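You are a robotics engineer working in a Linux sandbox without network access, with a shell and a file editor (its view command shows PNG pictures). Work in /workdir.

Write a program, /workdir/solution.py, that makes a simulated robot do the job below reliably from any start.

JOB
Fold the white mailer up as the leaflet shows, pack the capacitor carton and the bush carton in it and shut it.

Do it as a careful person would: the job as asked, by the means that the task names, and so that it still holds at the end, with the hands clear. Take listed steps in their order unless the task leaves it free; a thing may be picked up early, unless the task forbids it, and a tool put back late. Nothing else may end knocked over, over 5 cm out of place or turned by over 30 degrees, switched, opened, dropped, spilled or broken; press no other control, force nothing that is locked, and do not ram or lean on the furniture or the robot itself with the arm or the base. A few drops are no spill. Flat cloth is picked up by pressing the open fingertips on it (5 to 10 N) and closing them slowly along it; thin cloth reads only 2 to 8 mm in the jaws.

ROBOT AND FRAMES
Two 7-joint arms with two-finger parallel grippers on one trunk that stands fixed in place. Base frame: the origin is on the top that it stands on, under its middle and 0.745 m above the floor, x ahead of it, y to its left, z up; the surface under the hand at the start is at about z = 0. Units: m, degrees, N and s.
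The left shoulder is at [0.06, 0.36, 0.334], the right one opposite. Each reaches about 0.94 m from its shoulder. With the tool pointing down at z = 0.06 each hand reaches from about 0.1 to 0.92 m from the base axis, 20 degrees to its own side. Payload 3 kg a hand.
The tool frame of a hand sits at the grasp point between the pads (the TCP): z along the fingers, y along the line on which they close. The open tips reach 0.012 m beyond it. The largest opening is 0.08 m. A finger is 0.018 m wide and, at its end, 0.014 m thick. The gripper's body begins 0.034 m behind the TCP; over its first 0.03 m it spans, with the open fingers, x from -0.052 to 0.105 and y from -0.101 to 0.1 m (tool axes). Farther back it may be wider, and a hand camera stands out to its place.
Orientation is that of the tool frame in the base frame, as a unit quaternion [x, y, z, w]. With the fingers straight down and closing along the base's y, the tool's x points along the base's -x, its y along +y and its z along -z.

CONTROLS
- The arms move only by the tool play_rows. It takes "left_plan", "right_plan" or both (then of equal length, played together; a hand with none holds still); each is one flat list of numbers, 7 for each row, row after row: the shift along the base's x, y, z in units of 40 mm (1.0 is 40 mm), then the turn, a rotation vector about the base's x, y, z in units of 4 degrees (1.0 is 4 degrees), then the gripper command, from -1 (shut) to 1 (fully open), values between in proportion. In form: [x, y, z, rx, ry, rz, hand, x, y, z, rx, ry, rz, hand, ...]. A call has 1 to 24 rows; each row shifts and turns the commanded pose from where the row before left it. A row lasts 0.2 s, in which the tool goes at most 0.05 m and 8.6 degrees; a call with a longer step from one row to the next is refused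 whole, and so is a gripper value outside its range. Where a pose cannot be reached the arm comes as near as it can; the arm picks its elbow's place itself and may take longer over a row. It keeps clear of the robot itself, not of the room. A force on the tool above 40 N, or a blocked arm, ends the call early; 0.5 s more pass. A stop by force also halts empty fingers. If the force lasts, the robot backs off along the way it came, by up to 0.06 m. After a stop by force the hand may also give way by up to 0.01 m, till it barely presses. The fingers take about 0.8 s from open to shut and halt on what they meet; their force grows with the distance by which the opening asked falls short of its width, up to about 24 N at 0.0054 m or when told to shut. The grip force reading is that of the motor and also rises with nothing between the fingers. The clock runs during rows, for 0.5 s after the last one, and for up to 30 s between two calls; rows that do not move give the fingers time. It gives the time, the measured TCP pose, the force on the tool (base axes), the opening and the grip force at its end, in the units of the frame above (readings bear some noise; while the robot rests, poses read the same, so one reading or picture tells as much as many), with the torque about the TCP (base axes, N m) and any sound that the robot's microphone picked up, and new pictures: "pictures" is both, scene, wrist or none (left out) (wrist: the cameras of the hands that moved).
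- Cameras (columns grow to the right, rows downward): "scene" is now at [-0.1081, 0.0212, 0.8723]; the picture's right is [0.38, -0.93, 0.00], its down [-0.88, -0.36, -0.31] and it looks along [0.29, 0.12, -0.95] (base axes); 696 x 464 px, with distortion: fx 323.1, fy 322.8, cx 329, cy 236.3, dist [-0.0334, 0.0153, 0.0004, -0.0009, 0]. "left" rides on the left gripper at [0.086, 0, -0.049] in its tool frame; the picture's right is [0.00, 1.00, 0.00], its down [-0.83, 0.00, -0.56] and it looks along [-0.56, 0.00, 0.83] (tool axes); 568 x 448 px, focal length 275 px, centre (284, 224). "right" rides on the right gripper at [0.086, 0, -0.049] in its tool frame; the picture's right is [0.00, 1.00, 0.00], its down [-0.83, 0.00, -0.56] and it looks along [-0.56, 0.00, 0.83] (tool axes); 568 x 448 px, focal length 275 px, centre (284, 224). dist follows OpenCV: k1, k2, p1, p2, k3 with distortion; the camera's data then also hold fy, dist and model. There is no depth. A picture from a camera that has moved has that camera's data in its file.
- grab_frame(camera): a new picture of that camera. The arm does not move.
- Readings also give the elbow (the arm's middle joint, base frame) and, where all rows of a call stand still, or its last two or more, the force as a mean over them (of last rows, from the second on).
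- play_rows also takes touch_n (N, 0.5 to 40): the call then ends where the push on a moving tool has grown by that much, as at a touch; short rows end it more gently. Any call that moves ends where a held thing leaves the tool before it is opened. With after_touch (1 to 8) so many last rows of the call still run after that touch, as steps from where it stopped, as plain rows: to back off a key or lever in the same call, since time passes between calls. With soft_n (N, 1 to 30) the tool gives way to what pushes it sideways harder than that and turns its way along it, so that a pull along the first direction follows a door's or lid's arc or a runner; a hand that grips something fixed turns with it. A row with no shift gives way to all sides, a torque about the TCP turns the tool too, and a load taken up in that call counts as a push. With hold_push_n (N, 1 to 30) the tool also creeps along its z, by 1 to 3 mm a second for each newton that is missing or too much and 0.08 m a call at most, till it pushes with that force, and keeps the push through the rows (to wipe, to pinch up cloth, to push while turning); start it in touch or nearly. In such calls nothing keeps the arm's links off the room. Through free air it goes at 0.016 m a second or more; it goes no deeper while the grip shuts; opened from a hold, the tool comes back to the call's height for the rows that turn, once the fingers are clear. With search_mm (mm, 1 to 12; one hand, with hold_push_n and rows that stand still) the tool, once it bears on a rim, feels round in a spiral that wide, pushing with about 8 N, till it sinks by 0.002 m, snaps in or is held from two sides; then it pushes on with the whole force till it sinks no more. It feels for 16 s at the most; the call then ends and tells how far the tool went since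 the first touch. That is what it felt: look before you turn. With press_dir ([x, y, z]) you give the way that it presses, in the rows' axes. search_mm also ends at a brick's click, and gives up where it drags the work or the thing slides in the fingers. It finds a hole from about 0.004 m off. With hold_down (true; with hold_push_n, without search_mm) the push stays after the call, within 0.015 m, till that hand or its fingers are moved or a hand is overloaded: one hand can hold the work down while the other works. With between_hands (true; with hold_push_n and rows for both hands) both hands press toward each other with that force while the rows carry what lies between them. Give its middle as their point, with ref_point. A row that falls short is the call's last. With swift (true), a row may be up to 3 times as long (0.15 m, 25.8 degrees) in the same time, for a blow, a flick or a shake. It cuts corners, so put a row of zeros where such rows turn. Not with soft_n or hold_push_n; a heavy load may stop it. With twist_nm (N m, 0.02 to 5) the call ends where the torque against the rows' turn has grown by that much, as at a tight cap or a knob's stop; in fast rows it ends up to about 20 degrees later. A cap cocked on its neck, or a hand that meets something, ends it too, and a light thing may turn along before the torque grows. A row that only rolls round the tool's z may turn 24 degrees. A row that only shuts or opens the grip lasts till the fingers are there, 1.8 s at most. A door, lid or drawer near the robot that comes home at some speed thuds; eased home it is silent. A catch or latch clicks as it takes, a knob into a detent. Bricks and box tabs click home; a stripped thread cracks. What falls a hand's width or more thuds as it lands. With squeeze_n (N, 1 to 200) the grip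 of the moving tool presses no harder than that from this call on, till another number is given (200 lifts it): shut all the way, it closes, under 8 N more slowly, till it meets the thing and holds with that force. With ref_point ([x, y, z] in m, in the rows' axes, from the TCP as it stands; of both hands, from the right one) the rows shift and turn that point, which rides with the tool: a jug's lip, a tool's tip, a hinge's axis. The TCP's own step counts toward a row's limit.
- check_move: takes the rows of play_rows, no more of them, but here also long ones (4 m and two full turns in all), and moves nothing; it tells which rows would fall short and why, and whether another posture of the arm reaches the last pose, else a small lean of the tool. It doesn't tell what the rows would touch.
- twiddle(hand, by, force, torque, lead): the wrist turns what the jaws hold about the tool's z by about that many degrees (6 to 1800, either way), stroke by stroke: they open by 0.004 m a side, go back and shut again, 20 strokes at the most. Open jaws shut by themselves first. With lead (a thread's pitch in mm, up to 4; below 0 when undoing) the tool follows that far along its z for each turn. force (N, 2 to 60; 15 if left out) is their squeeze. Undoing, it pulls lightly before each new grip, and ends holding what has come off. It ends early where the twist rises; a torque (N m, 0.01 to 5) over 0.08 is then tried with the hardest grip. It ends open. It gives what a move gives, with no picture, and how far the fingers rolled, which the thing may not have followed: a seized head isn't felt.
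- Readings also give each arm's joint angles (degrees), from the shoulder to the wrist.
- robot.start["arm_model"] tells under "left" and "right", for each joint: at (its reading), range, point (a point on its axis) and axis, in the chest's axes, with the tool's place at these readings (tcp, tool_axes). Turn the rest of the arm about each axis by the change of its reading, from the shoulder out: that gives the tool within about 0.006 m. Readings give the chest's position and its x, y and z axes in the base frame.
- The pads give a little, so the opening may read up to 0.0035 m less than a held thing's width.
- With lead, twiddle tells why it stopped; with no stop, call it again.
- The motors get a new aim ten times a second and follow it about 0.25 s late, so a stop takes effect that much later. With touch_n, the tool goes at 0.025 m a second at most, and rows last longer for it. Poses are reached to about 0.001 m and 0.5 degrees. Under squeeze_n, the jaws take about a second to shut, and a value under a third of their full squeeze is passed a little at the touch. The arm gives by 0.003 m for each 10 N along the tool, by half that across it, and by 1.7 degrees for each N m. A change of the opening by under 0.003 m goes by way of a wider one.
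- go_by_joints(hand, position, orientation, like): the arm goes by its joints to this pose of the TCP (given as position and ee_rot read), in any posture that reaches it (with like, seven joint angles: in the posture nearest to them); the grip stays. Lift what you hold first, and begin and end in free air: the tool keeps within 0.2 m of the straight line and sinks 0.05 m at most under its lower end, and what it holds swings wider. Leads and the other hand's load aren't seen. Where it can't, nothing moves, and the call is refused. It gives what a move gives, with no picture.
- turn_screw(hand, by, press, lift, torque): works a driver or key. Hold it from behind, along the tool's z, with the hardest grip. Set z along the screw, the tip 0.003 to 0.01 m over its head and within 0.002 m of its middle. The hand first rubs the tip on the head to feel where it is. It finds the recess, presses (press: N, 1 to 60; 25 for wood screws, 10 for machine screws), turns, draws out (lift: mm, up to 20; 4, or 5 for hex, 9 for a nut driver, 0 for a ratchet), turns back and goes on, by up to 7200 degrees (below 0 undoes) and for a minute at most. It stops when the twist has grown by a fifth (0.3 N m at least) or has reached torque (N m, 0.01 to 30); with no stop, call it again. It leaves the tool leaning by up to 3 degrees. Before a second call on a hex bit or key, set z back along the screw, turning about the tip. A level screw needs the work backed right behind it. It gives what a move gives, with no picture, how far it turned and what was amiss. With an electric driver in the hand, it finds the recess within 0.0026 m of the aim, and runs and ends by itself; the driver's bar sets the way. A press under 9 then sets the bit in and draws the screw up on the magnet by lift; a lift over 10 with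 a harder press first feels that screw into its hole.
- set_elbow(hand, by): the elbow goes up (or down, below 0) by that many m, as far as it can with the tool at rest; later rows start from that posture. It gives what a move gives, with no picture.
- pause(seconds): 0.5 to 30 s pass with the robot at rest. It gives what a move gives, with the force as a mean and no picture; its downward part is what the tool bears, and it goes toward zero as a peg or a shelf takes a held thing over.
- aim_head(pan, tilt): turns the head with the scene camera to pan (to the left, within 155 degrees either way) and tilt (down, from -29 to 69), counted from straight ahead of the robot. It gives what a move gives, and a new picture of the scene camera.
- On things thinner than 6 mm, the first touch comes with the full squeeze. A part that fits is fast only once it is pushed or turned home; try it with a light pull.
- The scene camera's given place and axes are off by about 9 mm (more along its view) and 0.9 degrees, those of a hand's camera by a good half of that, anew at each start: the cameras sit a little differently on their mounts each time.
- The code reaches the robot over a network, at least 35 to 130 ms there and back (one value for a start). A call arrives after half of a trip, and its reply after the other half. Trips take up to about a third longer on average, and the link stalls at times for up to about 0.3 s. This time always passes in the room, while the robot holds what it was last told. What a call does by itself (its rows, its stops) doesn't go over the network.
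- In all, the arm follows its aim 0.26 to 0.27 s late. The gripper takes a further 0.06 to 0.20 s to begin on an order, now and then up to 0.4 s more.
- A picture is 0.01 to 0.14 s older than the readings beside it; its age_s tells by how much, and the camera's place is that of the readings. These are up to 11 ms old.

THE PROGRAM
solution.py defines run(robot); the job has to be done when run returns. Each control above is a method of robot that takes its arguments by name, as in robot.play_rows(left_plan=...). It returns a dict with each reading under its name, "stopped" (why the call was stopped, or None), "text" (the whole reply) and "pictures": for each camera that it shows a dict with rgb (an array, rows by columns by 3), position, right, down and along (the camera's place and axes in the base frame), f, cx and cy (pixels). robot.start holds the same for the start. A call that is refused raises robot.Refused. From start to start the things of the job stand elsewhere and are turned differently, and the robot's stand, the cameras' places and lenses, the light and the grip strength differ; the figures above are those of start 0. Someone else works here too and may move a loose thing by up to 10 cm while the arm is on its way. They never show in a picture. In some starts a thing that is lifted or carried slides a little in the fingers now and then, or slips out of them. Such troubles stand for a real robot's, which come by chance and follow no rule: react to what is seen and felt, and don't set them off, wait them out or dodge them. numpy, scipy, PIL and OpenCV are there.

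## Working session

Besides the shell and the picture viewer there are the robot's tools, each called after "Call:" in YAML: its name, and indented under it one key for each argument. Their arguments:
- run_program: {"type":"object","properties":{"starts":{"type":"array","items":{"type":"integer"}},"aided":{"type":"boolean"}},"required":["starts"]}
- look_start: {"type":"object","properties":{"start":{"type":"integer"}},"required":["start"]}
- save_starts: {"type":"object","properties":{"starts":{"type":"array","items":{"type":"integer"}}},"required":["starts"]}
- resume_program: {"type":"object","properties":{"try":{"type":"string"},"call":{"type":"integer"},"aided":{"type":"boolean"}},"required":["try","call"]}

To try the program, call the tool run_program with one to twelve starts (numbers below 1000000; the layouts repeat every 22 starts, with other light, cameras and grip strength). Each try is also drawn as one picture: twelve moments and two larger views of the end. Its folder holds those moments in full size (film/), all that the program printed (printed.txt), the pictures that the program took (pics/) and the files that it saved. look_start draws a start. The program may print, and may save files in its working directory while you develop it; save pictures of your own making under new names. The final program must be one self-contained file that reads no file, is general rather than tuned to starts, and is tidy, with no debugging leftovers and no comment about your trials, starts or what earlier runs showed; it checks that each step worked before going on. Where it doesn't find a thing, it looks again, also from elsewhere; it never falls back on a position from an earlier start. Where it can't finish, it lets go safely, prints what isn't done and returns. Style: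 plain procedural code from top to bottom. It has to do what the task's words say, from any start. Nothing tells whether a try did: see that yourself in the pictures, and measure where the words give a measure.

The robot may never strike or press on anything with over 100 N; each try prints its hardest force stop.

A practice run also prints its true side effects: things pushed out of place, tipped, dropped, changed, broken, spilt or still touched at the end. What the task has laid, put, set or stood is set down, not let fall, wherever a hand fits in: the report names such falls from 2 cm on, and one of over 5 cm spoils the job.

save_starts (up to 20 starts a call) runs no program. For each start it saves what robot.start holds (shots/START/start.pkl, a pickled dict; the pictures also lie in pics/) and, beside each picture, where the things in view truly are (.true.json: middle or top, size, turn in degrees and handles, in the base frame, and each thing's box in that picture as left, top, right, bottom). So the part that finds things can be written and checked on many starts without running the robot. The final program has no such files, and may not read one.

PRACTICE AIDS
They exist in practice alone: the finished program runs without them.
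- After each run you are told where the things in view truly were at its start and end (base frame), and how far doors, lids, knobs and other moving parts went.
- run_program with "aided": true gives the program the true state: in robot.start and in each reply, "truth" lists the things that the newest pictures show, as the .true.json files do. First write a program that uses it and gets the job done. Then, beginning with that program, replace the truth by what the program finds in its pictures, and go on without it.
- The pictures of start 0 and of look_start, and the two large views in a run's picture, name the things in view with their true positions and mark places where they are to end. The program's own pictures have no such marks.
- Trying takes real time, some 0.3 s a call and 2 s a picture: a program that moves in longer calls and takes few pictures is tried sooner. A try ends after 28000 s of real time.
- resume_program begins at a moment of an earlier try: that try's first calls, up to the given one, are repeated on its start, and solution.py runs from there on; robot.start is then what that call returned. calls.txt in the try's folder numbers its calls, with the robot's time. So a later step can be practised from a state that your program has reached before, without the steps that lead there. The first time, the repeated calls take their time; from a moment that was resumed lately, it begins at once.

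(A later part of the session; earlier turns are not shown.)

```bash
cd /workdir && ./mk.py final out=/tmp/final.py && wc /tmp/final.py && awk 'length>100{print FILENAME": "FNR": "length}' /tmp/final.py && cat mk.py ed.py && sed -n 1,420p /tmp/final.py
```

```text
 1762 10170 79585 /tmp/final.py
/tmp/final.py: 489: 102
/tmp/final.py: 534: 101
/tmp/final.py: 547: 101
/tmp/final.py: 624: 110
/tmp/final.py: 663: 108
/tmp/final.py: 810: 101
/tmp/final.py: 818: 105
/tmp/final.py: 827: 103
/tmp/final.py: 842: 110
/tmp/final.py: 1105: 101
/tmp/final.py: 1447: 101
/tmp/final.py: 1602: 101
#!/usr/bin/env python3
"""mk.py truth|debug|final [stop=N] [limit=N] [from=RUN:STEP]"""
import sys,re,glob,pickle
mode=sys.argv[1]; o=dict(a.split('=') for a in sys.argv[2:]); R=lambda n:open(f'/workdir/src/{n}.py').read()
s=R('a_motion')+R('b_model')+R('d_truth' if mode=='truth' else 'b_vision')+R('c_steps')
if mode=='final': s=''.join(l for l in s.splitlines(True) if not l.rstrip().endswith('#D'))
else:
    s+=R('e_debug')+f"D.stop={o.get('stop',99)}; D.limit={o.get('limit',1)}; D.save={o.get('save',1)}\n"
    if 'from' in o:
        r,n=o['from'].split(':'); d=glob.glob(f'/workdir/runs/{r}*')[0]; b=open(f'{d}/s{int(n):02d}.pkl','rb').read(); t=pickle.loads(b)[1]
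        s+=f"D.first={n}; D.state={b!r}\n"
        print(d,[l.strip() for l in open(d+'/calls.txt') if re.match(r'\d+ [\d.]+ s',l) and abs(float(l.split()[1])-t)<.7])
    if 'extra' in o: s+=open(o['extra']).read()
open(o.get('out','/workdir/solution.py'),'w').write(s)
def sub(f,a,b,n=1):
    f=f'/workdir/src/{f}.py'; s=open(f).read(); assert a in s,a; assert n==0 or s.count(a)==1,('many',a); open(f,'w').write(s.replace(a,b))
def put(f,name,text):
    import ast
    f=f'/workdir/src/{f}.py'; s=open(f).read(); L=s.split('\n'); n=[n for n in ast.parse(s).body if getattr(n,'name',0)==name][0]
    L[n.lineno-1:n.end_lineno+(0 if text else 2)]=text.strip('\n').split('\n') if text else []; open(f,'w').write('\n'.join(L))
"""Fold the flat mailer, pack the two cartons in it and shut it.

Lengths are in mm and angles in degrees.
A hand's pose is [x, y, z, heading, lean_x, lean_y, gap]: the point between the fingertips'
ends, the side that the camera is on, the way that the wrist leans, and the jaws' opening.
The mailer's frame lies under the middle of its floor, with x toward the front wall.
A side is 1 for the mailer's left and -1 for its right; the hand of that side does the work
on it while the other hand holds the front wall.
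"""
from contextlib import suppress
from functools import partial
from itertools import product
from types import SimpleNamespace

import cv2
import numpy as np
from scipy.spatial.transform import Rotation

HAND = {1: 'left', -1: 'right'}
SIDE = {'left': 1, 'right': -1}
SHOULDER = {'left': np.array([60., 360.]), 'right': np.array([60., -360.])}
PARK = {'left': [235, 115, 330, 75, 0, 0, 80], 'right': [285, -600, 330, -135, 11, 11, 80]}
WATCH = {'left': [255, 45, 230, 75, 0, 0, 80], 'right': [335, -150, 220, -55, 0, 0, 80]}
ASIDE = [395, -310, 230, -120, 0, 0, 80]    # the right hand, between those two
ALOFT = [500, -440, 450, -135, 0, 0, 80]    # the right hand, with its arm well off the table
LOOKOUT = [360, -100, 330, 80, 0, 0, 80]    # the left hand, over the middle of the table
TRIES = 4
TIP = 12.3      # from the TCP to the fingertips' ends
FINGER = 14     # thickness of a fingertip
CARTONS = {'capacitor carton': (62, 40, 18), 'bush carton': (55, 36, 17)}

# robot, its last reading, each hand's commanded pose, and what is known of the things
now = SimpleNamespace()


class Trouble(Exception):
    """A step did not go as planned."""


# ---------------------------------------------------------------- poses

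def sind(angle):
    return np.sin(np.radians(angle))


def cosd(angle):
    return np.cos(np.radians(angle))


def wrap(angle, period=360):
    return (angle + period / 2) % period - period / 2


def bearing(vector):
    return np.degrees(np.arctan2(vector[1], vector[0]))


def rotation(vector):
    return Rotation.from_rotvec(vector, degrees=True).as_matrix()


def spin(angle):
    return rotation([0, 0, angle])


def tool_axes(pose):
    return rotation([-pose[5], pose[4], 0]) @ spin(pose[3]) @ np.diag([1., -1, -1])


def tcp(pose):
    """The TCP of a pose, in m."""
    return (np.asarray(pose[:3]) - tool_axes(pose)[:, 2] * TIP) / 1000


def pose_of(point, axes, near, gap):
    """The pose with these tool axes whose heading is the nearest to `near`."""
    up = -axes[:, 2]
    level = np.hypot(up[0], up[1])
    lean = up[:2] / max(level, 1e-9) * bearing([up[2], level])
    heading = bearing(rotation([lean[1], -lean[0], 0]) @ axes[:, 0])
    return np.r_[point, near + wrap(heading - near), lean, gap]


def changed(pose, **parts):
    pose = np.array(pose, float)
    for name, value in parts.items():
        pose[['x', 'y', 'z', 'heading', 'lean_x', 'lean_y', 'gap'].index(name)] = value
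    return pose


def raised(pose, by):
    return changed(pose, z=pose[2] + by)


def reach(hand, pose):
    return np.linalg.norm(pose[:2] - SHOULDER[hand])


def kept_out(hand, pose, radius=335):
    """The pose, moved away from the hand's shoulder if it is nearer to it than this."""
    way = pose[:2] - SHOULDER[hand]
    return np.r_[SHOULDER[hand] + way * max(1, radius / reach(hand, pose)), pose[2:]]


def lean_lacking(hand, pose):
    """How much farther the wrist has to lean away from the shoulder for the arm to reach."""
    outward = (pose[:2] - SHOULDER[hand]) / reach(hand, pose)
    return outward * max(0, (328 - reach(hand, pose)) / 4 - outward @ pose[4:6])


def leaned_out(hand, pose):
    return np.r_[pose[:4], pose[4:6] + lean_lacking(hand, pose), pose[6]]


def at(x, y, z, heading=0, lean_x=0, lean_y=0, gap=0, side=1, finger=0, by=(0, 0, 0)):
    """The pose that puts a point of the hand at a place in the mailer's frame.

    That point lies `by` (tool axes) from the middle between the fingertips, or from the pad of
    a finger (1 or -1 along the tool's y). With side -1 everything is mirrored.
    """
    turn = spin(now.box[2])
    pose = np.r_[turn @ [x, side * y, z] + [*now.box[:2], 0], side * heading + now.box[2],
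                 turn[:2, :2] @ [lean_x, side * lean_y], gap]
    pose[:3] -= tool_axes(pose) @ [by[0], side * (by[1] + finger * gap / 2), by[2]]
    return pose


def in_box(pose):
    """A pose in the mailer's frame."""
    turn = spin(-now.box[2])
    return np.r_[turn @ np.subtract(pose[:3], [*now.box[:2], 0]), pose[3] - now.box[2],
                 turn[:2, :2] @ pose[4:6], pose[6]]


def measured(hand, near=None):
    axes = Rotation.from_quat(now.reading[hand + '_ee_rot']).as_matrix()
    point = np.array(now.reading[hand + '_position']) * 1000 + axes[:, 2] * TIP
    return pose_of(point, axes, now.aim[hand][3] if near is None else near, opening(hand))


def opening(hand):
    return now.reading[hand + '_width'] * 1000


def force(hand):
    """The force on a hand, in the mailer's axes."""
    felt = now.reading.get(hand + '_mean force', now.reading[hand + '_ft_force'])
    return spin(-now.box[2]) @ felt


# ---------------------------------------------------------------- the arms' postures

def chain(hand, joints):
    """The TCP (m), the tool's axes, and a point and the axis of each joint."""
    model = now.arms[hand]
    points, axes = np.array(model['point']), np.array(model['axis'])
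    turn, shift = np.eye(3), np.array(now.reading['chest position'], float)
    for i, step in enumerate(rotation(axes * np.subtract(joints, model['at'])[:, None])):
        point = points[i].copy()
        points[i], axes[i] = turn @ point + shift, turn @ axes[i]
        turn = turn @ step
        shift = points[i] - turn @ point
    return turn @ model['tcp'] + shift, turn @ np.array(model['tool_axes']).T, points, axes


def jacobian(tip, points, axes):
    return np.vstack([np.cross(axes, tip - points).T, .3 * axes.T])


def pose_error(pose, tip, axes):
    turn = Rotation.from_matrix(tool_axes(pose) @ axes.T).as_rotvec()
    return np.degrees(np.r_[tcp(pose) - tip, .3 * turn])


def nearest_posture(hand, pose, joints, count=7):
    """The joint angles nearest to these that reach the pose; only the first `count` move."""
    joints = np.array(joints, float)
    for _ in range(30):
        tip, turn, points, axes = chain(hand, joints)
        error = pose_error(pose, tip, turn)
        if np.linalg.norm(error) < .01:
            break
        step = np.linalg.lstsq(jacobian(tip, points, axes)[:, :count], error, rcond=1e-3)[0]
        joints[:count] += step * min(1, 12 / np.abs(step).max())
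    return joints


def posture(hand, pose, swing=0):
    """Joint angles for a pose with the elbow up and the forearm rolled by about `swing`."""
    side, unit = SIDE[hand], np.eye(7)
    base = -side * bearing(pose[:2] - SHOULDER[hand])
    joints = np.array([base, 10, 0, 140, swing, 30, side * pose[3] - 180 + base - swing])
    signs = np.array([-side, 1, -side])
    for _ in range(40):
        tip, turn, points, axes = chain(hand, joints)
        axes[:3], points[:3] = np.eye(3), points[1]     # the shoulder as one ball joint
        weights = np.array([1, 2.5, 12 * (joints[3] > 172), 6 * (joints[5] < -29)])
        wishes = np.array([unit[4], axes[3, 1] * unit[0] - axes[3, 0] * unit[1], unit[3], unit[5]])
        misses = [swing - joints[4], -np.degrees(axes[3, 2]), 172 - joints[3], -29 - joints[5]]
        step = np.linalg.lstsq(
            np.vstack([3000 * jacobian(tip, points, axes), wishes * weights[:, None], .7 * unit]),
            np.r_[3000 * pose_error(pose, tip, turn), misses * weights, np.zeros(7)],
            rcond=None)[0]
        step *= min(1, 12 / np.abs(step).max())
        shoulder = (Rotation.from_rotvec(step[:3], degrees=True)
                    * Rotation.from_euler('ZYZ', joints[:3] * signs, degrees=True))
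        a, b, c = shoulder.as_euler('ZYZ', degrees=True) * signs
        joints = np.r_[(a, b, c) if abs(c) < 90 else (wrap(a + 180), -b, wrap(c + 180)),
                       joints[3:] + step[3:]]
        if np.abs(step).max() < .1:
            break
    if abs(joints[1]) < 4:      # an upright upper arm turns at its first joint alone
        joints = nearest_posture(hand, pose, joints + joints[2] * (unit[0] - unit[2]))
    return joints


def posture_with_roll(hand, pose, roll):
    """Joint angles for a pose with the last joint at `roll`, which sets the wrist's place."""
    joints = posture(hand, pose)
    for angle in np.linspace(joints[6], roll, 8)[1:]:
        joints = nearest_posture(hand, pose, np.r_[joints[:6], angle], 6)
    return joints


# ---------------------------------------------------------------- moving

def plan(start, poses):
    """The flat list of rows that leads from one pose through the others."""
    rows = []
    for pose in poses:
        turn = Rotation.from_matrix(tool_axes(pose) @ tool_axes(start).T).as_rotvec(degrees=True)
        rows += [*(tcp(pose) - tcp(start)) / .04, *turn / 4, np.clip(pose[6] / 40 - 1, -1, 1)]
        start = pose
    return [float(value) for value in rows]


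def note(reply, hands):
    """Take over the readings after a move. Returns why it stopped or fell short, if it did."""
    now.reading = reply
    now.clicks += reply['text'].count('click')
    why = reply['stopped'] or ('out of reach' if 'out of reach' in reply['text'] else '')
    for hand in SIDE if reply['stopped'] else hands:
        error = measured(hand) - now.aim[hand]
        if why:
            now.aim[hand][:6] += error[:6]
        elif np.linalg.norm(error[:3]) > 5 + np.linalg.norm(force(hand)) / 1.5:
            now.aim[hand][:3] += error[:3]
    return why


def play(paths, rest=0, holding=False, roughly=False, **options):
    """Move each hand through its poses, one row for each, and then rest for so many rows."""
    count = max(map(len, paths.values())) + rest
    paths = {hand: list(path) + [path[-1]] * (count - len(path)) for hand, path in paths.items()}
    size = int(np.ceil(count / np.ceil(count / 24)))
    first = 0
    while first < count:
        parts = {hand: path[first:first + size] for hand, path in paths.items()}
        try:
            reply = now.robot.play_rows(
                **{hand + '_plan': plan(now.aim[hand], part) for hand, part in parts.items()},
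                **options)
        except now.robot.Refused as refusal:
            raise Trouble(f'a move was refused: {refusal}')
        for hand, part in parts.items():
            now.aim[hand] = np.array(part[-1], float)
        why = note(reply, paths)
        if roughly and why == 'out of reach':
            why = ''
        if why and (holding or 'left the tool' not in why):
            raise Trouble(why)
        if why:     # card that only brushed the fingers has left them: go on from there
            distances = sum(np.linalg.norm((part - measured(hand))[:, :6], axis=1)
                            for hand, part in parts.items())
            first += int(distances.argmin())
        else:
            first += size


def go(hand, *way, step=30, turn=7, **options):
    """Move a hand along straight lines through these poses, `step` mm a row at the most."""
    start, path = now.aim[hand], []
    for pose in np.array(way, float):
        angle = np.linalg.norm((pose - start)[3:6])
        distance = np.linalg.norm(tcp(pose) - tcp(start)) * 1000
        count = int(max(1, np.ceil(distance / step - 1e-6), np.ceil(angle / turn)))
        path += list(np.linspace(start, pose, count + 1)[1:])
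        start = pose
    play({hand: path}, **options)


def set_gap(hand, gap, **options):
    go(hand, changed(now.aim[hand], gap=gap), rest=3, **options)


def wait(seconds):
    now.reading = now.robot.pause(seconds=seconds)


def reachable(hand, *way):
    rows = plan(now.aim[hand], np.array(way, float))
    text = now.robot.check_move(**{hand + '_plan': rows})['text']
    return 'short by' not in text


def by_joints(hand, pose, joints):
    reply = now.robot.go_by_joints(
        hand=hand, position=tcp(pose).tolist(), like=joints.tolist(),
        orientation=Rotation.from_matrix(tool_axes(pose)).as_quat().tolist())
    now.aim[hand][:6] = pose[:6]
    why = note(reply, [hand])
    if why:
        raise Trouble(why)


def hop(hand, pose, joints, stride=30):
    """Go to a pose and a posture in hops so short that the hand keeps to its way."""
    if abs(pose[6] - now.aim[hand][6]) > 1:
        go(hand, changed(now.aim[hand], gap=pose[6]))
    start = np.array(now.reading[hand + '_joint angles'])
    count = int(np.abs(joints - start).max() / stride) + 2
    in_place = np.allclose(pose, now.aim[hand], atol=2)
    radius = min(335, reach(hand, now.aim[hand]), reach(hand, pose))
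    way = [kept_out(hand, via, radius) for via in np.linspace(now.aim[hand], pose, count)]
    try:
        for via, like in zip(way[1:], np.linspace(start, joints, count)[1:]):
            by_joints(hand, via, nearest_posture(hand, via, like))
    except now.robot.Refused:
        if not reachable(hand, pose):
            raise Trouble(f'the {hand} hand finds no way')
        go(hand, pose)
        if not in_place:
            hop(hand, pose, joints)


def glide(hand, *way, swing=0):
    """Move through free air, arriving at each pose in a well-defined posture."""
    for pose in np.array(way, float):
        hop(hand, pose, posture(hand, pose, swing))


def settle(hand, swing=0):
    glide(hand, now.aim[hand], swing=swing)


def carry(goal, *hands, lift=0, holding=True):
    """Move the hands as one with the mailer, so that it comes to the goal (x, y, turn)."""
    held = {hand: in_box(now.aim[hand]) for hand in hands}
    change = goal - now.box
    count = int(max(np.hypot(*change[:2]) / 12, abs(change[2]) / 4, abs(lift) / 8)) + 1
    paths = {hand: [] for hand in hands}
    for i, now.box in enumerate(np.linspace(now.box, goal, count + 1)[1:], 1):
        for hand in hands:
            paths[hand].append(raised(at(*held[hand]), lift * i / count))
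    play(paths, rest=1, holding=holding)


# ---------------------------------------------------------------- the mailer's shape

def make_panels():
    """Each panel of the flat blank: what it hangs on, its hinge, and its corners (x, y)."""
    def panel(parent, hinge, axis, corners, side=1):
        return SimpleNamespace(parent=parent, hinge=np.array([hinge[0], side * hinge[1], 1.5]),
                               axis=np.array([side * axis[0], axis[1], 0]),
                               corners=np.array(corners, float) * [1, side])

    def both(half):
        return half + [(x, -y) for x, y in half[::-1]]

    def across(half):
        return half + [(-x, y) for x, y in half[::-1]]

    panels = {
        'floor': panel(None, (0, 0), (0, 0), both([(52.5, 88), (-52.5, 88)])),
        'front': panel('floor', (52.5, 0), (0, -1),
                       both([(52.5, 85), (111, 85), (111, 11), (102, 6)])),
        'back': panel('floor', (-52.5, 0), (0, 1), both([(-52.5, 85), (-111.5, 85)])),
        'lid': panel('back', (-111.5, 0), (0, 1), both([(-111.5, 77), (-212.5, 77)])),
        'tuck': panel('lid', (-212.5, 0), (0, 1),
                      both([(-212.5, 72), (-241, 72), (-252, 70), (-261, 62), (-263.5, 50)])),
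    }
    ear = [(55.5, 85), (55.5, 129), (59, 132.5), (93, 132.5), (107.5, 108), (109, 85)]
    wing = [(-113.5, 77), (-117.5, 90), (-129, 105), (-141, 115), (-156, 125.5), (-187, 125.5),
            (-204, 77)]
    for side in (1, -1):
        flap = partial(panel, axis=(1, 0), side=side)
        panels['front ear', side] = flap('front', (0, 85), corners=ear)
        panels['back ear', side] = flap('back', (0, 85), corners=[(-x, y) for x, y in ear])
        panels['wing', side] = flap('lid', (0, 77), corners=wing)
        panels['outer', side] = flap('floor', (0, 88), corners=across([(53.6, 88), (53.6, 147.5)]))
        panels['top', side] = flap(('outer', side), (0, 147.5),
                                   corners=across([(50, 147.5), (50, 154)]))
        panels['inner', side] = flap(('top', side), (0, 154), corners=across(
            [(49.5, 154), (47, 209.5), (36.5, 209.5), (36.5, 212.5), (18.5, 212.5), (18.5, 209.5)]))
    return panels


PANELS = make_panels()
def make_outline():
    """Points along the panels' edges, each with one farther along and one inside the panel."""
    slots = [[(x - 10.7, y - 2), (x + 10.7, y - 2), (x + 10.7, y + 2), (x - 10.7, y + 2)]
             for x in (-27.5, 27.5) for y in (-81, 81)]
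    loops = [(i, panel.corners, 1) for i, panel in enumerate(PANELS.values())]
    rows = []
    for number, corners, inward in loops + [(0, np.array(slot), -1) for slot in slots]:
        inward *= np.sign(cv2.contourArea(np.float32(corners), True))
        for start, end in zip(corners, np.roll(corners, -1, 0)):
            length = np.linalg.norm(end - start)
            count = round(length / 7)
            inside = spin(90)[:2, :2] @ (end - start) * inward * 4.5 / length
            for share in (np.arange(count) + .5) / count:
                point = start + share * (end - start)
                hinges = [i for i, panel in enumerate(PANELS.values())
                          if i and number in (i, NAMES.index(panel.parent))
                          and abs((point - panel.hinge[:2]) @ panel.axis[1::-1]) < .1
                          and all(cv2.pointPolygonTest(np.float32(part.corners), point, True) > -.1
                                  for part in (panel, PANELS[panel.parent]))]
                trio = [point, point + (end - start) / count, point + inside]
                rows.append((np.c_[trio, [1.5] * 3, [1] * 3], number, max(hinges, default=0)))
    points, panel, hinge = map(np.array, zip(*rows))
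```

```bash
cd /workdir && sed -n 420,900p /tmp/final.py
```

```text
    points, panel, hinge = map(np.array, zip(*rows))
    return SimpleNamespace(points=points, panel=panel, hinge=hinge)


def carried_by(name):
    """The numbers of a panel and of all that hang on it."""
    return [NAMES.index(name)] + [number for child, panel in PANELS.items()
                                  if panel.parent == name for number in carried_by(child)]


NAMES = list(PANELS)
OUTLINE = make_outline()
SLABS = np.array([[[*panel.corners.min(0) + 1, .7], [*panel.corners.max(0) - 1, 2.3]]
                  for panel in PANELS.values()])


def rigid(turns, shifts):
    matrices = np.tile(np.eye(4), (len(turns), 1, 1))
    matrices[:, :3, :3], matrices[:, :3, 3] = rotation(turns), shifts
    return matrices


def panel_frames(folds):
    """For each set of fold angles, what takes each panel of the flat blank to its place."""
    frames = {None: np.eye(4)}
    for angles, (name, panel) in zip(folds.T, PANELS.items()):
        turn = rigid(angles[:, None] * panel.axis, panel.hinge)
        turn[:, :3, 3] -= turn[:, :3, :3] @ panel.hinge
        frames[name] = frames[panel.parent] @ turn
    return np.stack([frames[name] for name in NAMES], 1)


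# ---------------------------------------------------------------- pictures

MOUNT_DOUBTS = np.array([5, 5, 10, .7, .7, .7])     # a camera's shift and turn, in its own axes
POST = [[[-46, -46, 0], [46, 46, 40]], [[-28, -28, 0], [28, 28, 700]]]


def hand_blocks(hand, own):
    """Boxes round the parts of a hand, in its tool frame."""
    half = opening(hand) / 2
    blocks = [[[-33, -104, -100], [33, 104, -33]], [[-55, -45, -90], [-30, 45, -42]],
              [[-46, -46, -300], [46, 46, -95]]]
    for way in (1, -1):
        blocks += [[[-11, way * (half - 1), -8], [10, way * (half + 15), 13]],
                   [[-12, way * (half - 1), -36], [11, way * (half + 27), -14]]]
    return blocks if own else blocks + [[[30, -32, -105], [118, 32, -36]]]


def colour_gains(camera, rgb):
    """What takes out a camera's colour cast, judged by the robot's white arms or grey fingers."""
    scene = camera == 'scene'
    pixels = cv2.blur(rgb, (5, 5))[0 if scene else -8:].reshape(-1, 3) + 1.
    pixels = pixels[pixels.max(1) <= max(245, np.percentile(pixels.max(1), 20))]
    white = np.median(pixels[pixels[:, 2] >= np.percentile(pixels[:, 2], 92 if scene else 50)], 0)
    return np.float32(([1.02, 1, .95] if scene else [1.05, 1, .89]) / white * white[1])


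def take_view(camera):
    """Take a picture and tell pale card from wood in it."""
    reply = now.robot.grab_frame(camera=camera)
    picture = reply['pictures'][camera]
    pose = np.eye(4)
    pose[:3] = np.transpose([picture[key] for key in ('right', 'down', 'along', 'position')])
    pose[:3, 3] *= 1000
    rgb = cv2.GaussianBlur(picture['rgb'].astype(np.float32), (0, 0), .7)
    rgb = np.clip(rgb * now.gains[camera], 4 * rgb - 765, 255) + 1      # glare stays white
    red, blue = rgb[..., 0], rgb[..., 2]
    ratios = (blue / red)[red > 60]
    wood, white = [np.median(np.r_[ratios[abs(ratios - usual) < .16], usual]) for usual in (.55, .96)]
    pale = (blue / red - wood) / (white - wood)
    tone = np.maximum(pale * red / np.median(np.r_[red[abs(pale) < .2], 150]), -.05)
    blocks, tools = list(POST), [np.eye(4)] * len(POST)
    for hand in SIDE:
        parts = hand_blocks(hand, hand == camera)
        turn = Rotation.from_quat(now.reading[hand + '_ee_rot']).as_rotvec(degrees=True)
        blocks += parts
        tools += [*rigid([turn] * len(parts), np.multiply(now.reading[hand + '_position'], 1000))]
    return SimpleNamespace(
        camera=camera, pose=pose, rgb=rgb, pale=pale, tone=np.float32(tone), slopes={},
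        blocks=np.array(blocks), tools=np.array(tools), dist=picture.get('dist'),
        focal=np.array([picture['f'], picture.get('fy', picture['f'])]),
        centre=np.array([picture['cx'], picture['cy']]) - .5)


def to_camera(view, places, mounts=None):
    """What takes the frames of things at these places (x, y, turn) to the camera's frame."""
    mounts = now.mounts[view.camera][None] if mounts is None else mounts
    return (np.linalg.inv(view.pose @ rigid(mounts[:, 3:], mounts[:, :3]))
            @ rigid(places * [0, 0, 1], places * [1, 1, 0]))


def project(view, matrices, points):
    """The pixels of points (with a fourth coordinate of 1), for each of these matrices."""
    local = points.reshape(len(points), -1, 4) @ matrices[:, :3].transpose(0, 2, 1)
    flat = local[..., :2] / np.maximum(local[..., 2:], .01)
    if view.dist is not None:
        square = np.minimum((flat ** 2).sum(-1, keepdims=True), 2)
        flat *= 1 + square * (view.dist[0] + square * view.dist[1])
    return (flat * view.focal + view.centre).reshape(len(local), *points.shape[1:-1], 2)


def sample(image, pixels):
    """An image's values at the nearest pixels, and 0 outside it."""
    columns, rows = np.moveaxis(np.rint(pixels).astype(int), -1, 0)
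    padded = np.pad(image, [(1, 1), (1, 1), (0, 0)][:image.ndim])
    return padded[np.clip(rows + 1, 0, len(image) + 1), np.clip(columns + 1, 0, image.shape[1] + 1)]


def in_picture(view, pixels):
    return np.all((pixels > 4) & (pixels < np.subtract(view.tone.shape[::-1], 5)), axis=-1)


def first_hit(points, frames, blocks):
    """How far along the ray to each point (1: at the point) a block comes, in the camera's frame."""
    turns = np.float32(frames[..., :3, :3]).swapaxes(-1, -2)
    rays = turns @ np.float32(points[:, None, :, :3]).swapaxes(-1, -2) + 1e-9
    eye = -turns @ frames[..., :3, 3:]
    low, high = [np.float32(corner[..., None] - eye) / rays for corner in blocks.swapaxes(0, 1)]
    enter, leave = np.minimum(low, high).max(2), np.maximum(low, high).min(2)
    return np.where((enter < leave) & (leave > 0), enter, np.inf).min(1)


def slopes(view, blur):
    """How the picture's tone steps at each pixel, compared with the tone there."""
    if blur not in view.slopes:
        tone = cv2.GaussianBlur(view.tone, (0, 0), blur)
        view.slopes[blur] = (np.dstack(np.gradient(tone)[::-1]) * np.float32(2 * np.hypot(blur, 1.2))
                             / (tone[..., None] + .2))
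    return view.slopes[blur]


# ---------------------------------------------------------------- seeing the mailer

def visible_edges(view, box, folds, chosen=slice(None)):
    """The outline on the faces turned to the camera, flat and folded, and which of it stands out.

    An edge stands out where no card lies behind it, or where its dark cut face shows.
    """
    frames, matrix = panel_frames(folds), to_camera(view, box[None])[0]
    panel, hinge = OUTLINE.panel[chosen], OUTLINE.hinge[chosen]
    inside = (np.linalg.inv(matrix @ frames)[..., 2, 3] > 1.5)[:, panel]
    flat = OUTLINE.points[chosen] + np.where(inside, 1.5, -1.5)[..., None, None] * [0, 0, 1, 0]
    folded = flat @ frames[:, panel].swapaxes(-1, -2)
    points, outward = folded[:, :, 0] @ matrix.T, (folded[:, :, 0] - folded[:, :, 2]) @ matrix.T
    bare = np.isinf(first_hit(points + .7 * outward, matrix @ frames, SLABS))
    cut_shows = (points * outward).sum(-1) < -np.linalg.norm(points, axis=-1)
    robot = to_camera(view, np.zeros((1, 3))) @ view.tools
    return flat, folded, (np.where(hinge, bare & ~inside & (folds[:, hinge] > 50), bare | cut_shows)
                          & (first_hit(points, matrix @ frames, SLABS) > 1)
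                          & (first_hit(points, robot[None], view.blocks) > 1))


def edge_normals(pixels):
    """The outward normals of the outline's pieces in the picture, and their lengths."""
    normals = (pixels[..., 1, ::-1] - pixels[..., 0, ::-1]) * [1, -1]
    lengths = np.linalg.norm(normals, axis=-1, keepdims=True) + 1e-9
    depths = ((pixels[..., 0, :] - pixels[..., 2, :]) * normals).sum(-1, keepdims=True) / lengths
    return normals / lengths * np.sign(depths), np.minimum(lengths[..., 0], 8), abs(depths[..., 0])


def agreement(view, pixels, blur):
    """How well each piece of the outline lies on an edge of card (-1 to 1), and its length."""
    normals, lengths, depths = edge_normals(pixels)
    offsets = np.array([-1.5, 0, 1.5] if blur < 1 else [0])[:, None, None, None]
    steps = -(sample(slopes(view, blur), pixels[..., 0, :] + offsets * normals) * normals).sum(-1)
    wood = np.clip(1 - 3 * sample(view.pale, pixels[..., 2, :] - blur * normals), 0, 1)
    return (np.clip(steps.max(0), -.2, 1) - .8 * wood * np.clip(depths + blur - 1.2, 0, 1),
            lengths * in_picture(view, pixels[..., 0, :]))


def grid(*axes):
    return np.stack(np.meshgrid(*axes), -1).reshape(-1, len(axes))


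def fold_angles():
    return np.array([now.fold[name] for name in NAMES], float)


def best_places(view, places, folds, spacing, blur):
    """Narrow a grid of places down to a few at which the outline agrees best with the picture."""
    unobstructed = SimpleNamespace(**{**vars(view), 'blocks': 0 * view.blocks})
    _, folded, shown = visible_edges(unobstructed, now.box, folds[None])
    points = folded[shown][None, ::1 + shown.sum() // 110]
    steps = grid(*[[-1, 0, 1]] * 3) * spacing * [1, 1, .5]
    keep = 1 + len(places) // 200
    for steps, blur in ((np.zeros((1, 3)), blur), (steps / 3, blur / 2), (steps / 7, blur / 3)):
        places, scores = (places[:, None] + steps).reshape(-1, 3), []
        for part in np.array_split(places, len(places) // 1500 + 1):
            values, lengths = agreement(view, project(view, to_camera(view, part), points), blur)
            scores += [*(values * (lengths > 0)).sum(1)]
        ranked, places = places[np.argsort(scores)[::-1]], places[:0]
        while len(ranked) and len(places) < keep:
            places = np.r_[places, ranked[:1]]
            ranked = ranked[np.abs(ranked - ranked[0]).max(1) > 1.1 * spacing]
    return list(places[:5])


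def best_folds(view, box, folds, doubts):
    """Try the folds one by one; the less one is doubted, the more it takes to change it."""
    known, folds = fold_angles(), folds.copy()
    for number in np.flatnonzero(doubts > 3):
        chosen = np.isin(OUTLINE.panel, carried_by(NAMES[number]))
        step = 1.5 if chosen.sum() > 100 else 3
        angles = known[number] + step * np.arange(-3 * doubts[number] // step, 3 * doubts[number] // step + 1)
        angles = angles[(angles > -step) & (angles < 125)]
        tries = np.tile(folds, (len(angles), 1))
        tries[:, number] = angles
        _, folded, shown = visible_edges(view, box, tries, chosen)
        values, lengths = agreement(view, project(view, to_camera(view, box[None]), folded), .5)
        scores = ((values - .35) * lengths * shown).sum(1)
        folds = tries[np.argmax(scores - 5 * abs(angles - known[number]) / doubts[number])]
    return folds


def edge_offsets(view, pixels, reach):
    """How far outward from each piece of the outline the picture has an edge, and how clearly."""
    normals, lengths, _ = edge_normals(pixels)
    offsets = np.arange(-reach - .5, reach + .6, .25)
    lines = np.float32(pixels[:, :1] + offsets[:, None] * normals[:, None])
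    tones = cv2.remap(view.tone, lines, None, cv2.INTER_CUBIC)
    drops, offsets = tones[:, :-4] - tones[:, 4:], offsets[2:-2]
    best = np.argmax(drops * np.exp(-(offsets / reach) ** 2 / 8), axis=1)
    pick = np.arange(len(best)), best
    clarity = np.clip(3.5 * drops[pick] / (tones[:, 2:-2][pick] + .2) - .4, 0, 1)
    return offsets[best], normals, (clarity * (abs(offsets[best]) < reach) * lengths / 30
                                    * in_picture(view, pixels[:, 0]))


def refine(views, state, known, doubts, reaches):
    """Fit place, folds and camera mount (one vector) to the edges, minding what is known."""
    for reach in reaches:
        tries = state + np.vstack([np.zeros(len(state)), .01 * np.eye(len(state))])
        frames = panel_frames(tries[:, 3:-6]).swapaxes(-1, -2)
        rows, misses = [np.diag(1 / doubts)], [(known - state) / doubts]
        for view in views:
            flat, _, shown = visible_edges(view, state[:3], state[None, 3:-6])
            if not shown.any():
                continue
            pixels = project(view, to_camera(view, tries[:, :3], tries[:, -6:]),
                             flat[shown] @ frames[:, OUTLINE.panel[shown[0]]])
            offsets, normals, weights = edge_offsets(view, pixels[0], reach)
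            weights = np.sqrt(weights / (1 + (3 * offsets / reach) ** 2))
            rows.append(((pixels[1:, :, 0] - pixels[0, :, 0]) * normals).sum(-1).T * 100 * weights[:, None])
            misses.append(offsets * weights)
        state = state + np.linalg.lstsq(np.vstack(rows), np.hstack(misses), rcond=None)[0]
    return state


def match(view, state):
    """How well the picture bears out the outline: as evidence in pixels, and as a share."""
    _, folded, shown = visible_edges(view, state[:3], state[None, 3:-6])
    pixels = project(view, to_camera(view, state[None, :3], state[None, -6:]), folded)
    values, lengths = [part[shown] for part in agreement(view, pixels, .5)]
    return (values - .35) @ lengths, values @ lengths / (lengths.sum() + 60)


def fit_mailer(view, place, doubts, spread):
    """The mailer's place and folds, sought from this place; `spread` is how far off it may be."""
    folds, mount = fold_angles(), now.mounts[view.camera]
    known = np.r_[now.box, folds, mount]
    spreads = np.r_[spread, spread, spread / 2, np.minimum(doubts, 10),
                    MOUNT_DOUBTS * (1e-3 if view.camera in now.calibrated else 1)]
    state = np.r_[place, best_folds(view, place, folds, doubts), mount]
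    state = refine([view], state, known, spreads, (6, 4, 3))
    state[3:-6] = best_folds(view, state[:3], state[3:-6], doubts)
    state = refine([view], state, known, spreads, (3, 2, 2))
    evidence, share = match(view, state)
    return SimpleNamespace(state=state, evidence=evidence, share=share)


def fold_doubts(worked_on):
    """How far each fold may be from what is known of it."""
    def doubt(name, parent):
        if name in now.latched or name == 'floor' or 'top' in name:
            return 1
        if name in worked_on or now.retrying:
            return 28
        return 5 if max(now.fold[name], now.fold[parent]) > 4 else .5

    return np.array([doubt(name, panel.parent) for name, panel in PANELS.items()])


def best_fit(view, outcome):
    """The best fit of the mailer to a picture, if the last step left it with about these folds."""
    now.fold.update(outcome)
    doubts, folds = fold_doubts(outcome), fold_angles()
    near, far = np.arange(-18, 19, 6), np.arange(-132, 133, 12)
    best = fit_mailer(view, now.box, doubts, 2 if now.holder else 6)
    places = best_places(view, now.box + grid(near, near, near / 2), folds, 6, 3)
    if best.share < .6:
        places += best_places(view, now.box + grid(far, far, far[4:-4] / 2), folds, 12, 6)
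    for place in places:
        other = fit_mailer(view, place, doubts, 30)
        if other.evidence > best.evidence + 25:
            best = other
    return best


def locate(camera, outcomes):
    """Bring the mailer's place and folds up to date from a new picture, if that shows it."""
    view = take_view(camera)
    fits = [best_fit(view, outcome) for outcome in outcomes or [{}]]
    best = max(fits, key=lambda fit: fit.evidence + 25 * (fit is fits[0]))
    if best.share > .42:
        now.box, now.fold = best.state[:3], dict(zip(NAMES, best.state[3:-6]))
    return best.share > .42


def look(hand, pose, *outcomes, still=False):
    """Look at the mailer with a hand. Each outcome holds folds that the last step may have left."""
    if np.abs(pose - now.aim[hand]).max() > 1:
        glide(hand, pose)
    before = now.box
    check(any(locate(camera, outcomes) for camera in (hand, HAND[-SIDE[hand]], 'scene')),
          'the mailer is not to be seen')
    check(not still or np.linalg.norm((now.box - before)[:2]) < 15, 'the mailer has been moved')


def watch(hand, *outcomes, still=False):
    look(hand, WATCH[hand], *outcomes, still=still)


def spot_blank(camera):
    """Find the flat blank anywhere on the table, if this camera shows it."""
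    view = take_view(camera)
    places = grid(np.arange(-60, 660, 20), np.arange(-660, 660, 20), np.arange(-90, 270, 10))
    middles = project(view, to_camera(view, places), np.array([[[0, 0, 3, 1]]]))[:, 0]
    now.box = places.mean(0)
    places = np.r_[places[:1], places[sample(view.pale, middles) > .4]]
    best = max((fit_mailer(view, place, np.full(len(NAMES), .1), 3000)
                for place in best_places(view, places, fold_angles(), 20, 6)),
               key=lambda fit: fit.evidence)
    now.box = best.state[:3]
    return best.share > .42


def find_mailer():
    for lookout in (PARK['left'], LOOKOUT):
        glide('left', lookout)
        if spot_blank('scene') or spot_blank('left'):
            return glide('left', PARK['left'])
        now.robot.aim_head(pan=-20, tilt=69)
    raise Trouble('the blank is not to be seen')


def calibrate(hand):
    """Find out how a hand's camera sits on its mount, from three pictures of the flat blank."""
    if hand == 'right':
        glide('left', PARK['left'])
        glide('right', ASIDE)
    views = []
    for x, y, heading in [*now.box[:2], 0] + np.array([(100, 0, 90), (100, 0, 0), (80, 120, 20)]):
        glide(hand, [x, y, 170, SIDE[hand] * heading, 0, 0, 80])
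        views.append(take_view(hand))
    look(hand, now.aim[hand])
    fit_mount(views, 20)
    if hand == 'right':
        glide('right', ASIDE)
        fit_mount([take_view('scene')], .5)


def fit_mount(views, spread):
    camera = views[0].camera
    known = np.r_[now.box, np.zeros(len(NAMES) + 6)]
    doubts = np.r_[spread, spread, spread / 4, [.1] * len(NAMES), MOUNT_DOUBTS]
    state = refine(views, known, known, doubts, (14, 10, 6, 4, 3, 2, 2, 2))
    check(all(match(view, state)[1] > .45 for view in views), 'the pictures do not agree')
    now.box, now.mounts[camera] = state[:3], state[-6:]
    now.calibrated.add(camera)


# ---------------------------------------------------------------- seeing the cartons

def carton_probes(size, margin):
    """Points on and round a carton: place, the way that they face, and the part that they test."""
    half, up = np.array(size) / 2, np.array([0, 0, 1])
    probes = [((x, y, 2), up, int(-.9 < y < -.15 and size[2] == min(size))) for x, y in grid(
        np.linspace(-.93, .93, 8), [-.96, -.8, -.5, -.25, -.03, .15, .75, .92])]
    for normal in np.array([(1, 0, 0), (0, 1, 0), (-1, 0, 0), (0, -1, 0)]):
        for i, share in enumerate(np.linspace(-.9, .9, 9)):
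            foot = normal + share * np.cross(up, normal)
            beside = foot + normal / half * (margin + 2.5 * (i % 3))
            probes += [(foot + (.3 + .6 * (i % 3)) * up, normal - .2 * up, 2),
                       (beside, normal, 3), (beside + 2 * up, -normal, 3)]
    points, normals, parts = map(np.array, zip(*probes))
    return np.c_[points * half, np.ones(len(points))], normals, parts


def carton_evidence(view, name):
    """How much each pixel speaks for the carton's top, its label, its sides and what is round it."""
    red, green, blue = np.moveaxis(view.rgb + 6, -1, 0)
    if name == 'bush carton':
        colour = np.clip((green / np.maximum(red, blue) - 1.07) * 10, 0, 1)
    else:
        limit = np.interp(red, [215, 255], [.54, .85])       # bright light washes yellow out
        colour = np.clip((limit - blue / green) * 12, 0, 1) * (green > .68 * red) * (green < red)
    glare = np.clip((green - 225) / 20, 0, 1)
    return np.dstack([np.maximum(colour, .7 * glare), .6 * np.clip(1.5 * view.pale, 0, 1) * (1 - colour),
                      .4 * colour, -2 * np.maximum(colour, .15 * glare)]) / 2


def fit_carton(view, evidence, size):
    """The score and the place of the best match for a carton that lies with this size."""
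    points, normals, parts = carton_probes(size, 1.7 * view.pose[2, 3] / view.focal[0])
    rows, columns = np.nonzero(evidence[..., 2] > .1)
    eye = np.linalg.inv(to_camera(view, np.zeros((1, 3)))[0])
    rays = np.c_[(np.c_[columns, rows] - view.centre) / view.focal, np.ones(len(rows))] @ eye[:3, :3].T
    rays = rays[rays[:, 2] < -.6 * np.linalg.norm(rays, axis=1)]
    spots = eye[:2, 3] + rays[:, :2] * (size[2] - 5 - eye[2, 3]) / rays[:, 2:]
    spots = spots[(np.linalg.norm(spots - SHOULDER['right'], axis=1) < 720) & (spots[:, 0] < 490)]
    places = np.unique(np.c_[np.round(spots / 20) * 20, np.zeros(len(spots))], axis=0)
    score, near = 0, np.arange(-2, 3)
    for steps, keep in ((grid([-5, 5], [-5, 5], np.arange(0, 360, 30)), 20),
                        (grid(3 * near, 3 * near, 6 * near), 30),
                        (grid(near, near, 2 * near), 1)):
        if not len(places):
            return 0, None
        places = (places[:, None] + steps).reshape(-1, 3)
        matrices = to_camera(view, places)
        facing = np.linalg.inv(matrices)[:, :3, 3] @ normals.T > (points[:, :3] * normals).sum(1)
        pixels = project(view, matrices, points[None])
        scores = sum((sample(evidence[..., part], pixels[:, parts == part]) * facing[:, parts == part]).sum(1)
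                     / (facing[:, parts == part].sum(1) + .1) for part in range(4))
        score, places = scores.max(), places[np.argsort(scores)[-keep:]]
    return score, places[0]


def spot_carton(name, *cameras):
    """Bring a carton's place up to date from the new picture that shows it best, if any does."""
    views = [take_view(camera) for camera in cameras]
    length, width, height = CARTONS[name]
    sizes = [(length, width, height), (length, height, width), (width, height, length)]
    for size in sizes if now.retrying else sizes[:1]:
        score, place = max((fit_carton(view, carton_evidence(view, name), size) for view in views),
                           key=lambda fit: fit[0])
        if score > .56:
            now.cartons[name] = SimpleNamespace(place=place, size=size)
            return True
        views = views[:1]   # without its label, a carton is only told from close by
    return False


def search_carton(name):
    """Look for a carton with all cameras, and then with the right hand from other places."""
    for lookout in (None, (290, -560), (120, -700), (340, -300), (150, 200)):
        if lookout:
            approach(np.array(lookout))
            glide('right', raised(now.aim['right'], 120))
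        if spot_carton(name, 'right', 'scene', 'left'):
            return
    raise Trouble(f'the {name} is not to be seen')


def find_carton(name):
    """Look at a carton from close by."""
    for _ in range(TRIES):
        place = now.cartons[name].place
        approach(place)
        if not spot_carton(name, 'right'):
            search_carton(name)
        elif np.linalg.norm((now.cartons[name].place - place)[:2]) < 50:
            return
    raise Trouble(f'the {name} cannot be seen from close by')


# ---------------------------------------------------------------- holding and letting go

def check(condition, complaint):
    if not condition:
        raise Trouble(complaint)


def clamp(hand):
    """Shut the jaws and make sure that they hold one layer of card."""
    set_gap(hand, 0, squeeze_n=200)
    check(1.2 < opening(hand) < 5.5, f'the {hand} hand did not get hold of the card')


def rise(hand):
    """Lift a hand clear of the mailer and take it to where it watches from."""
```

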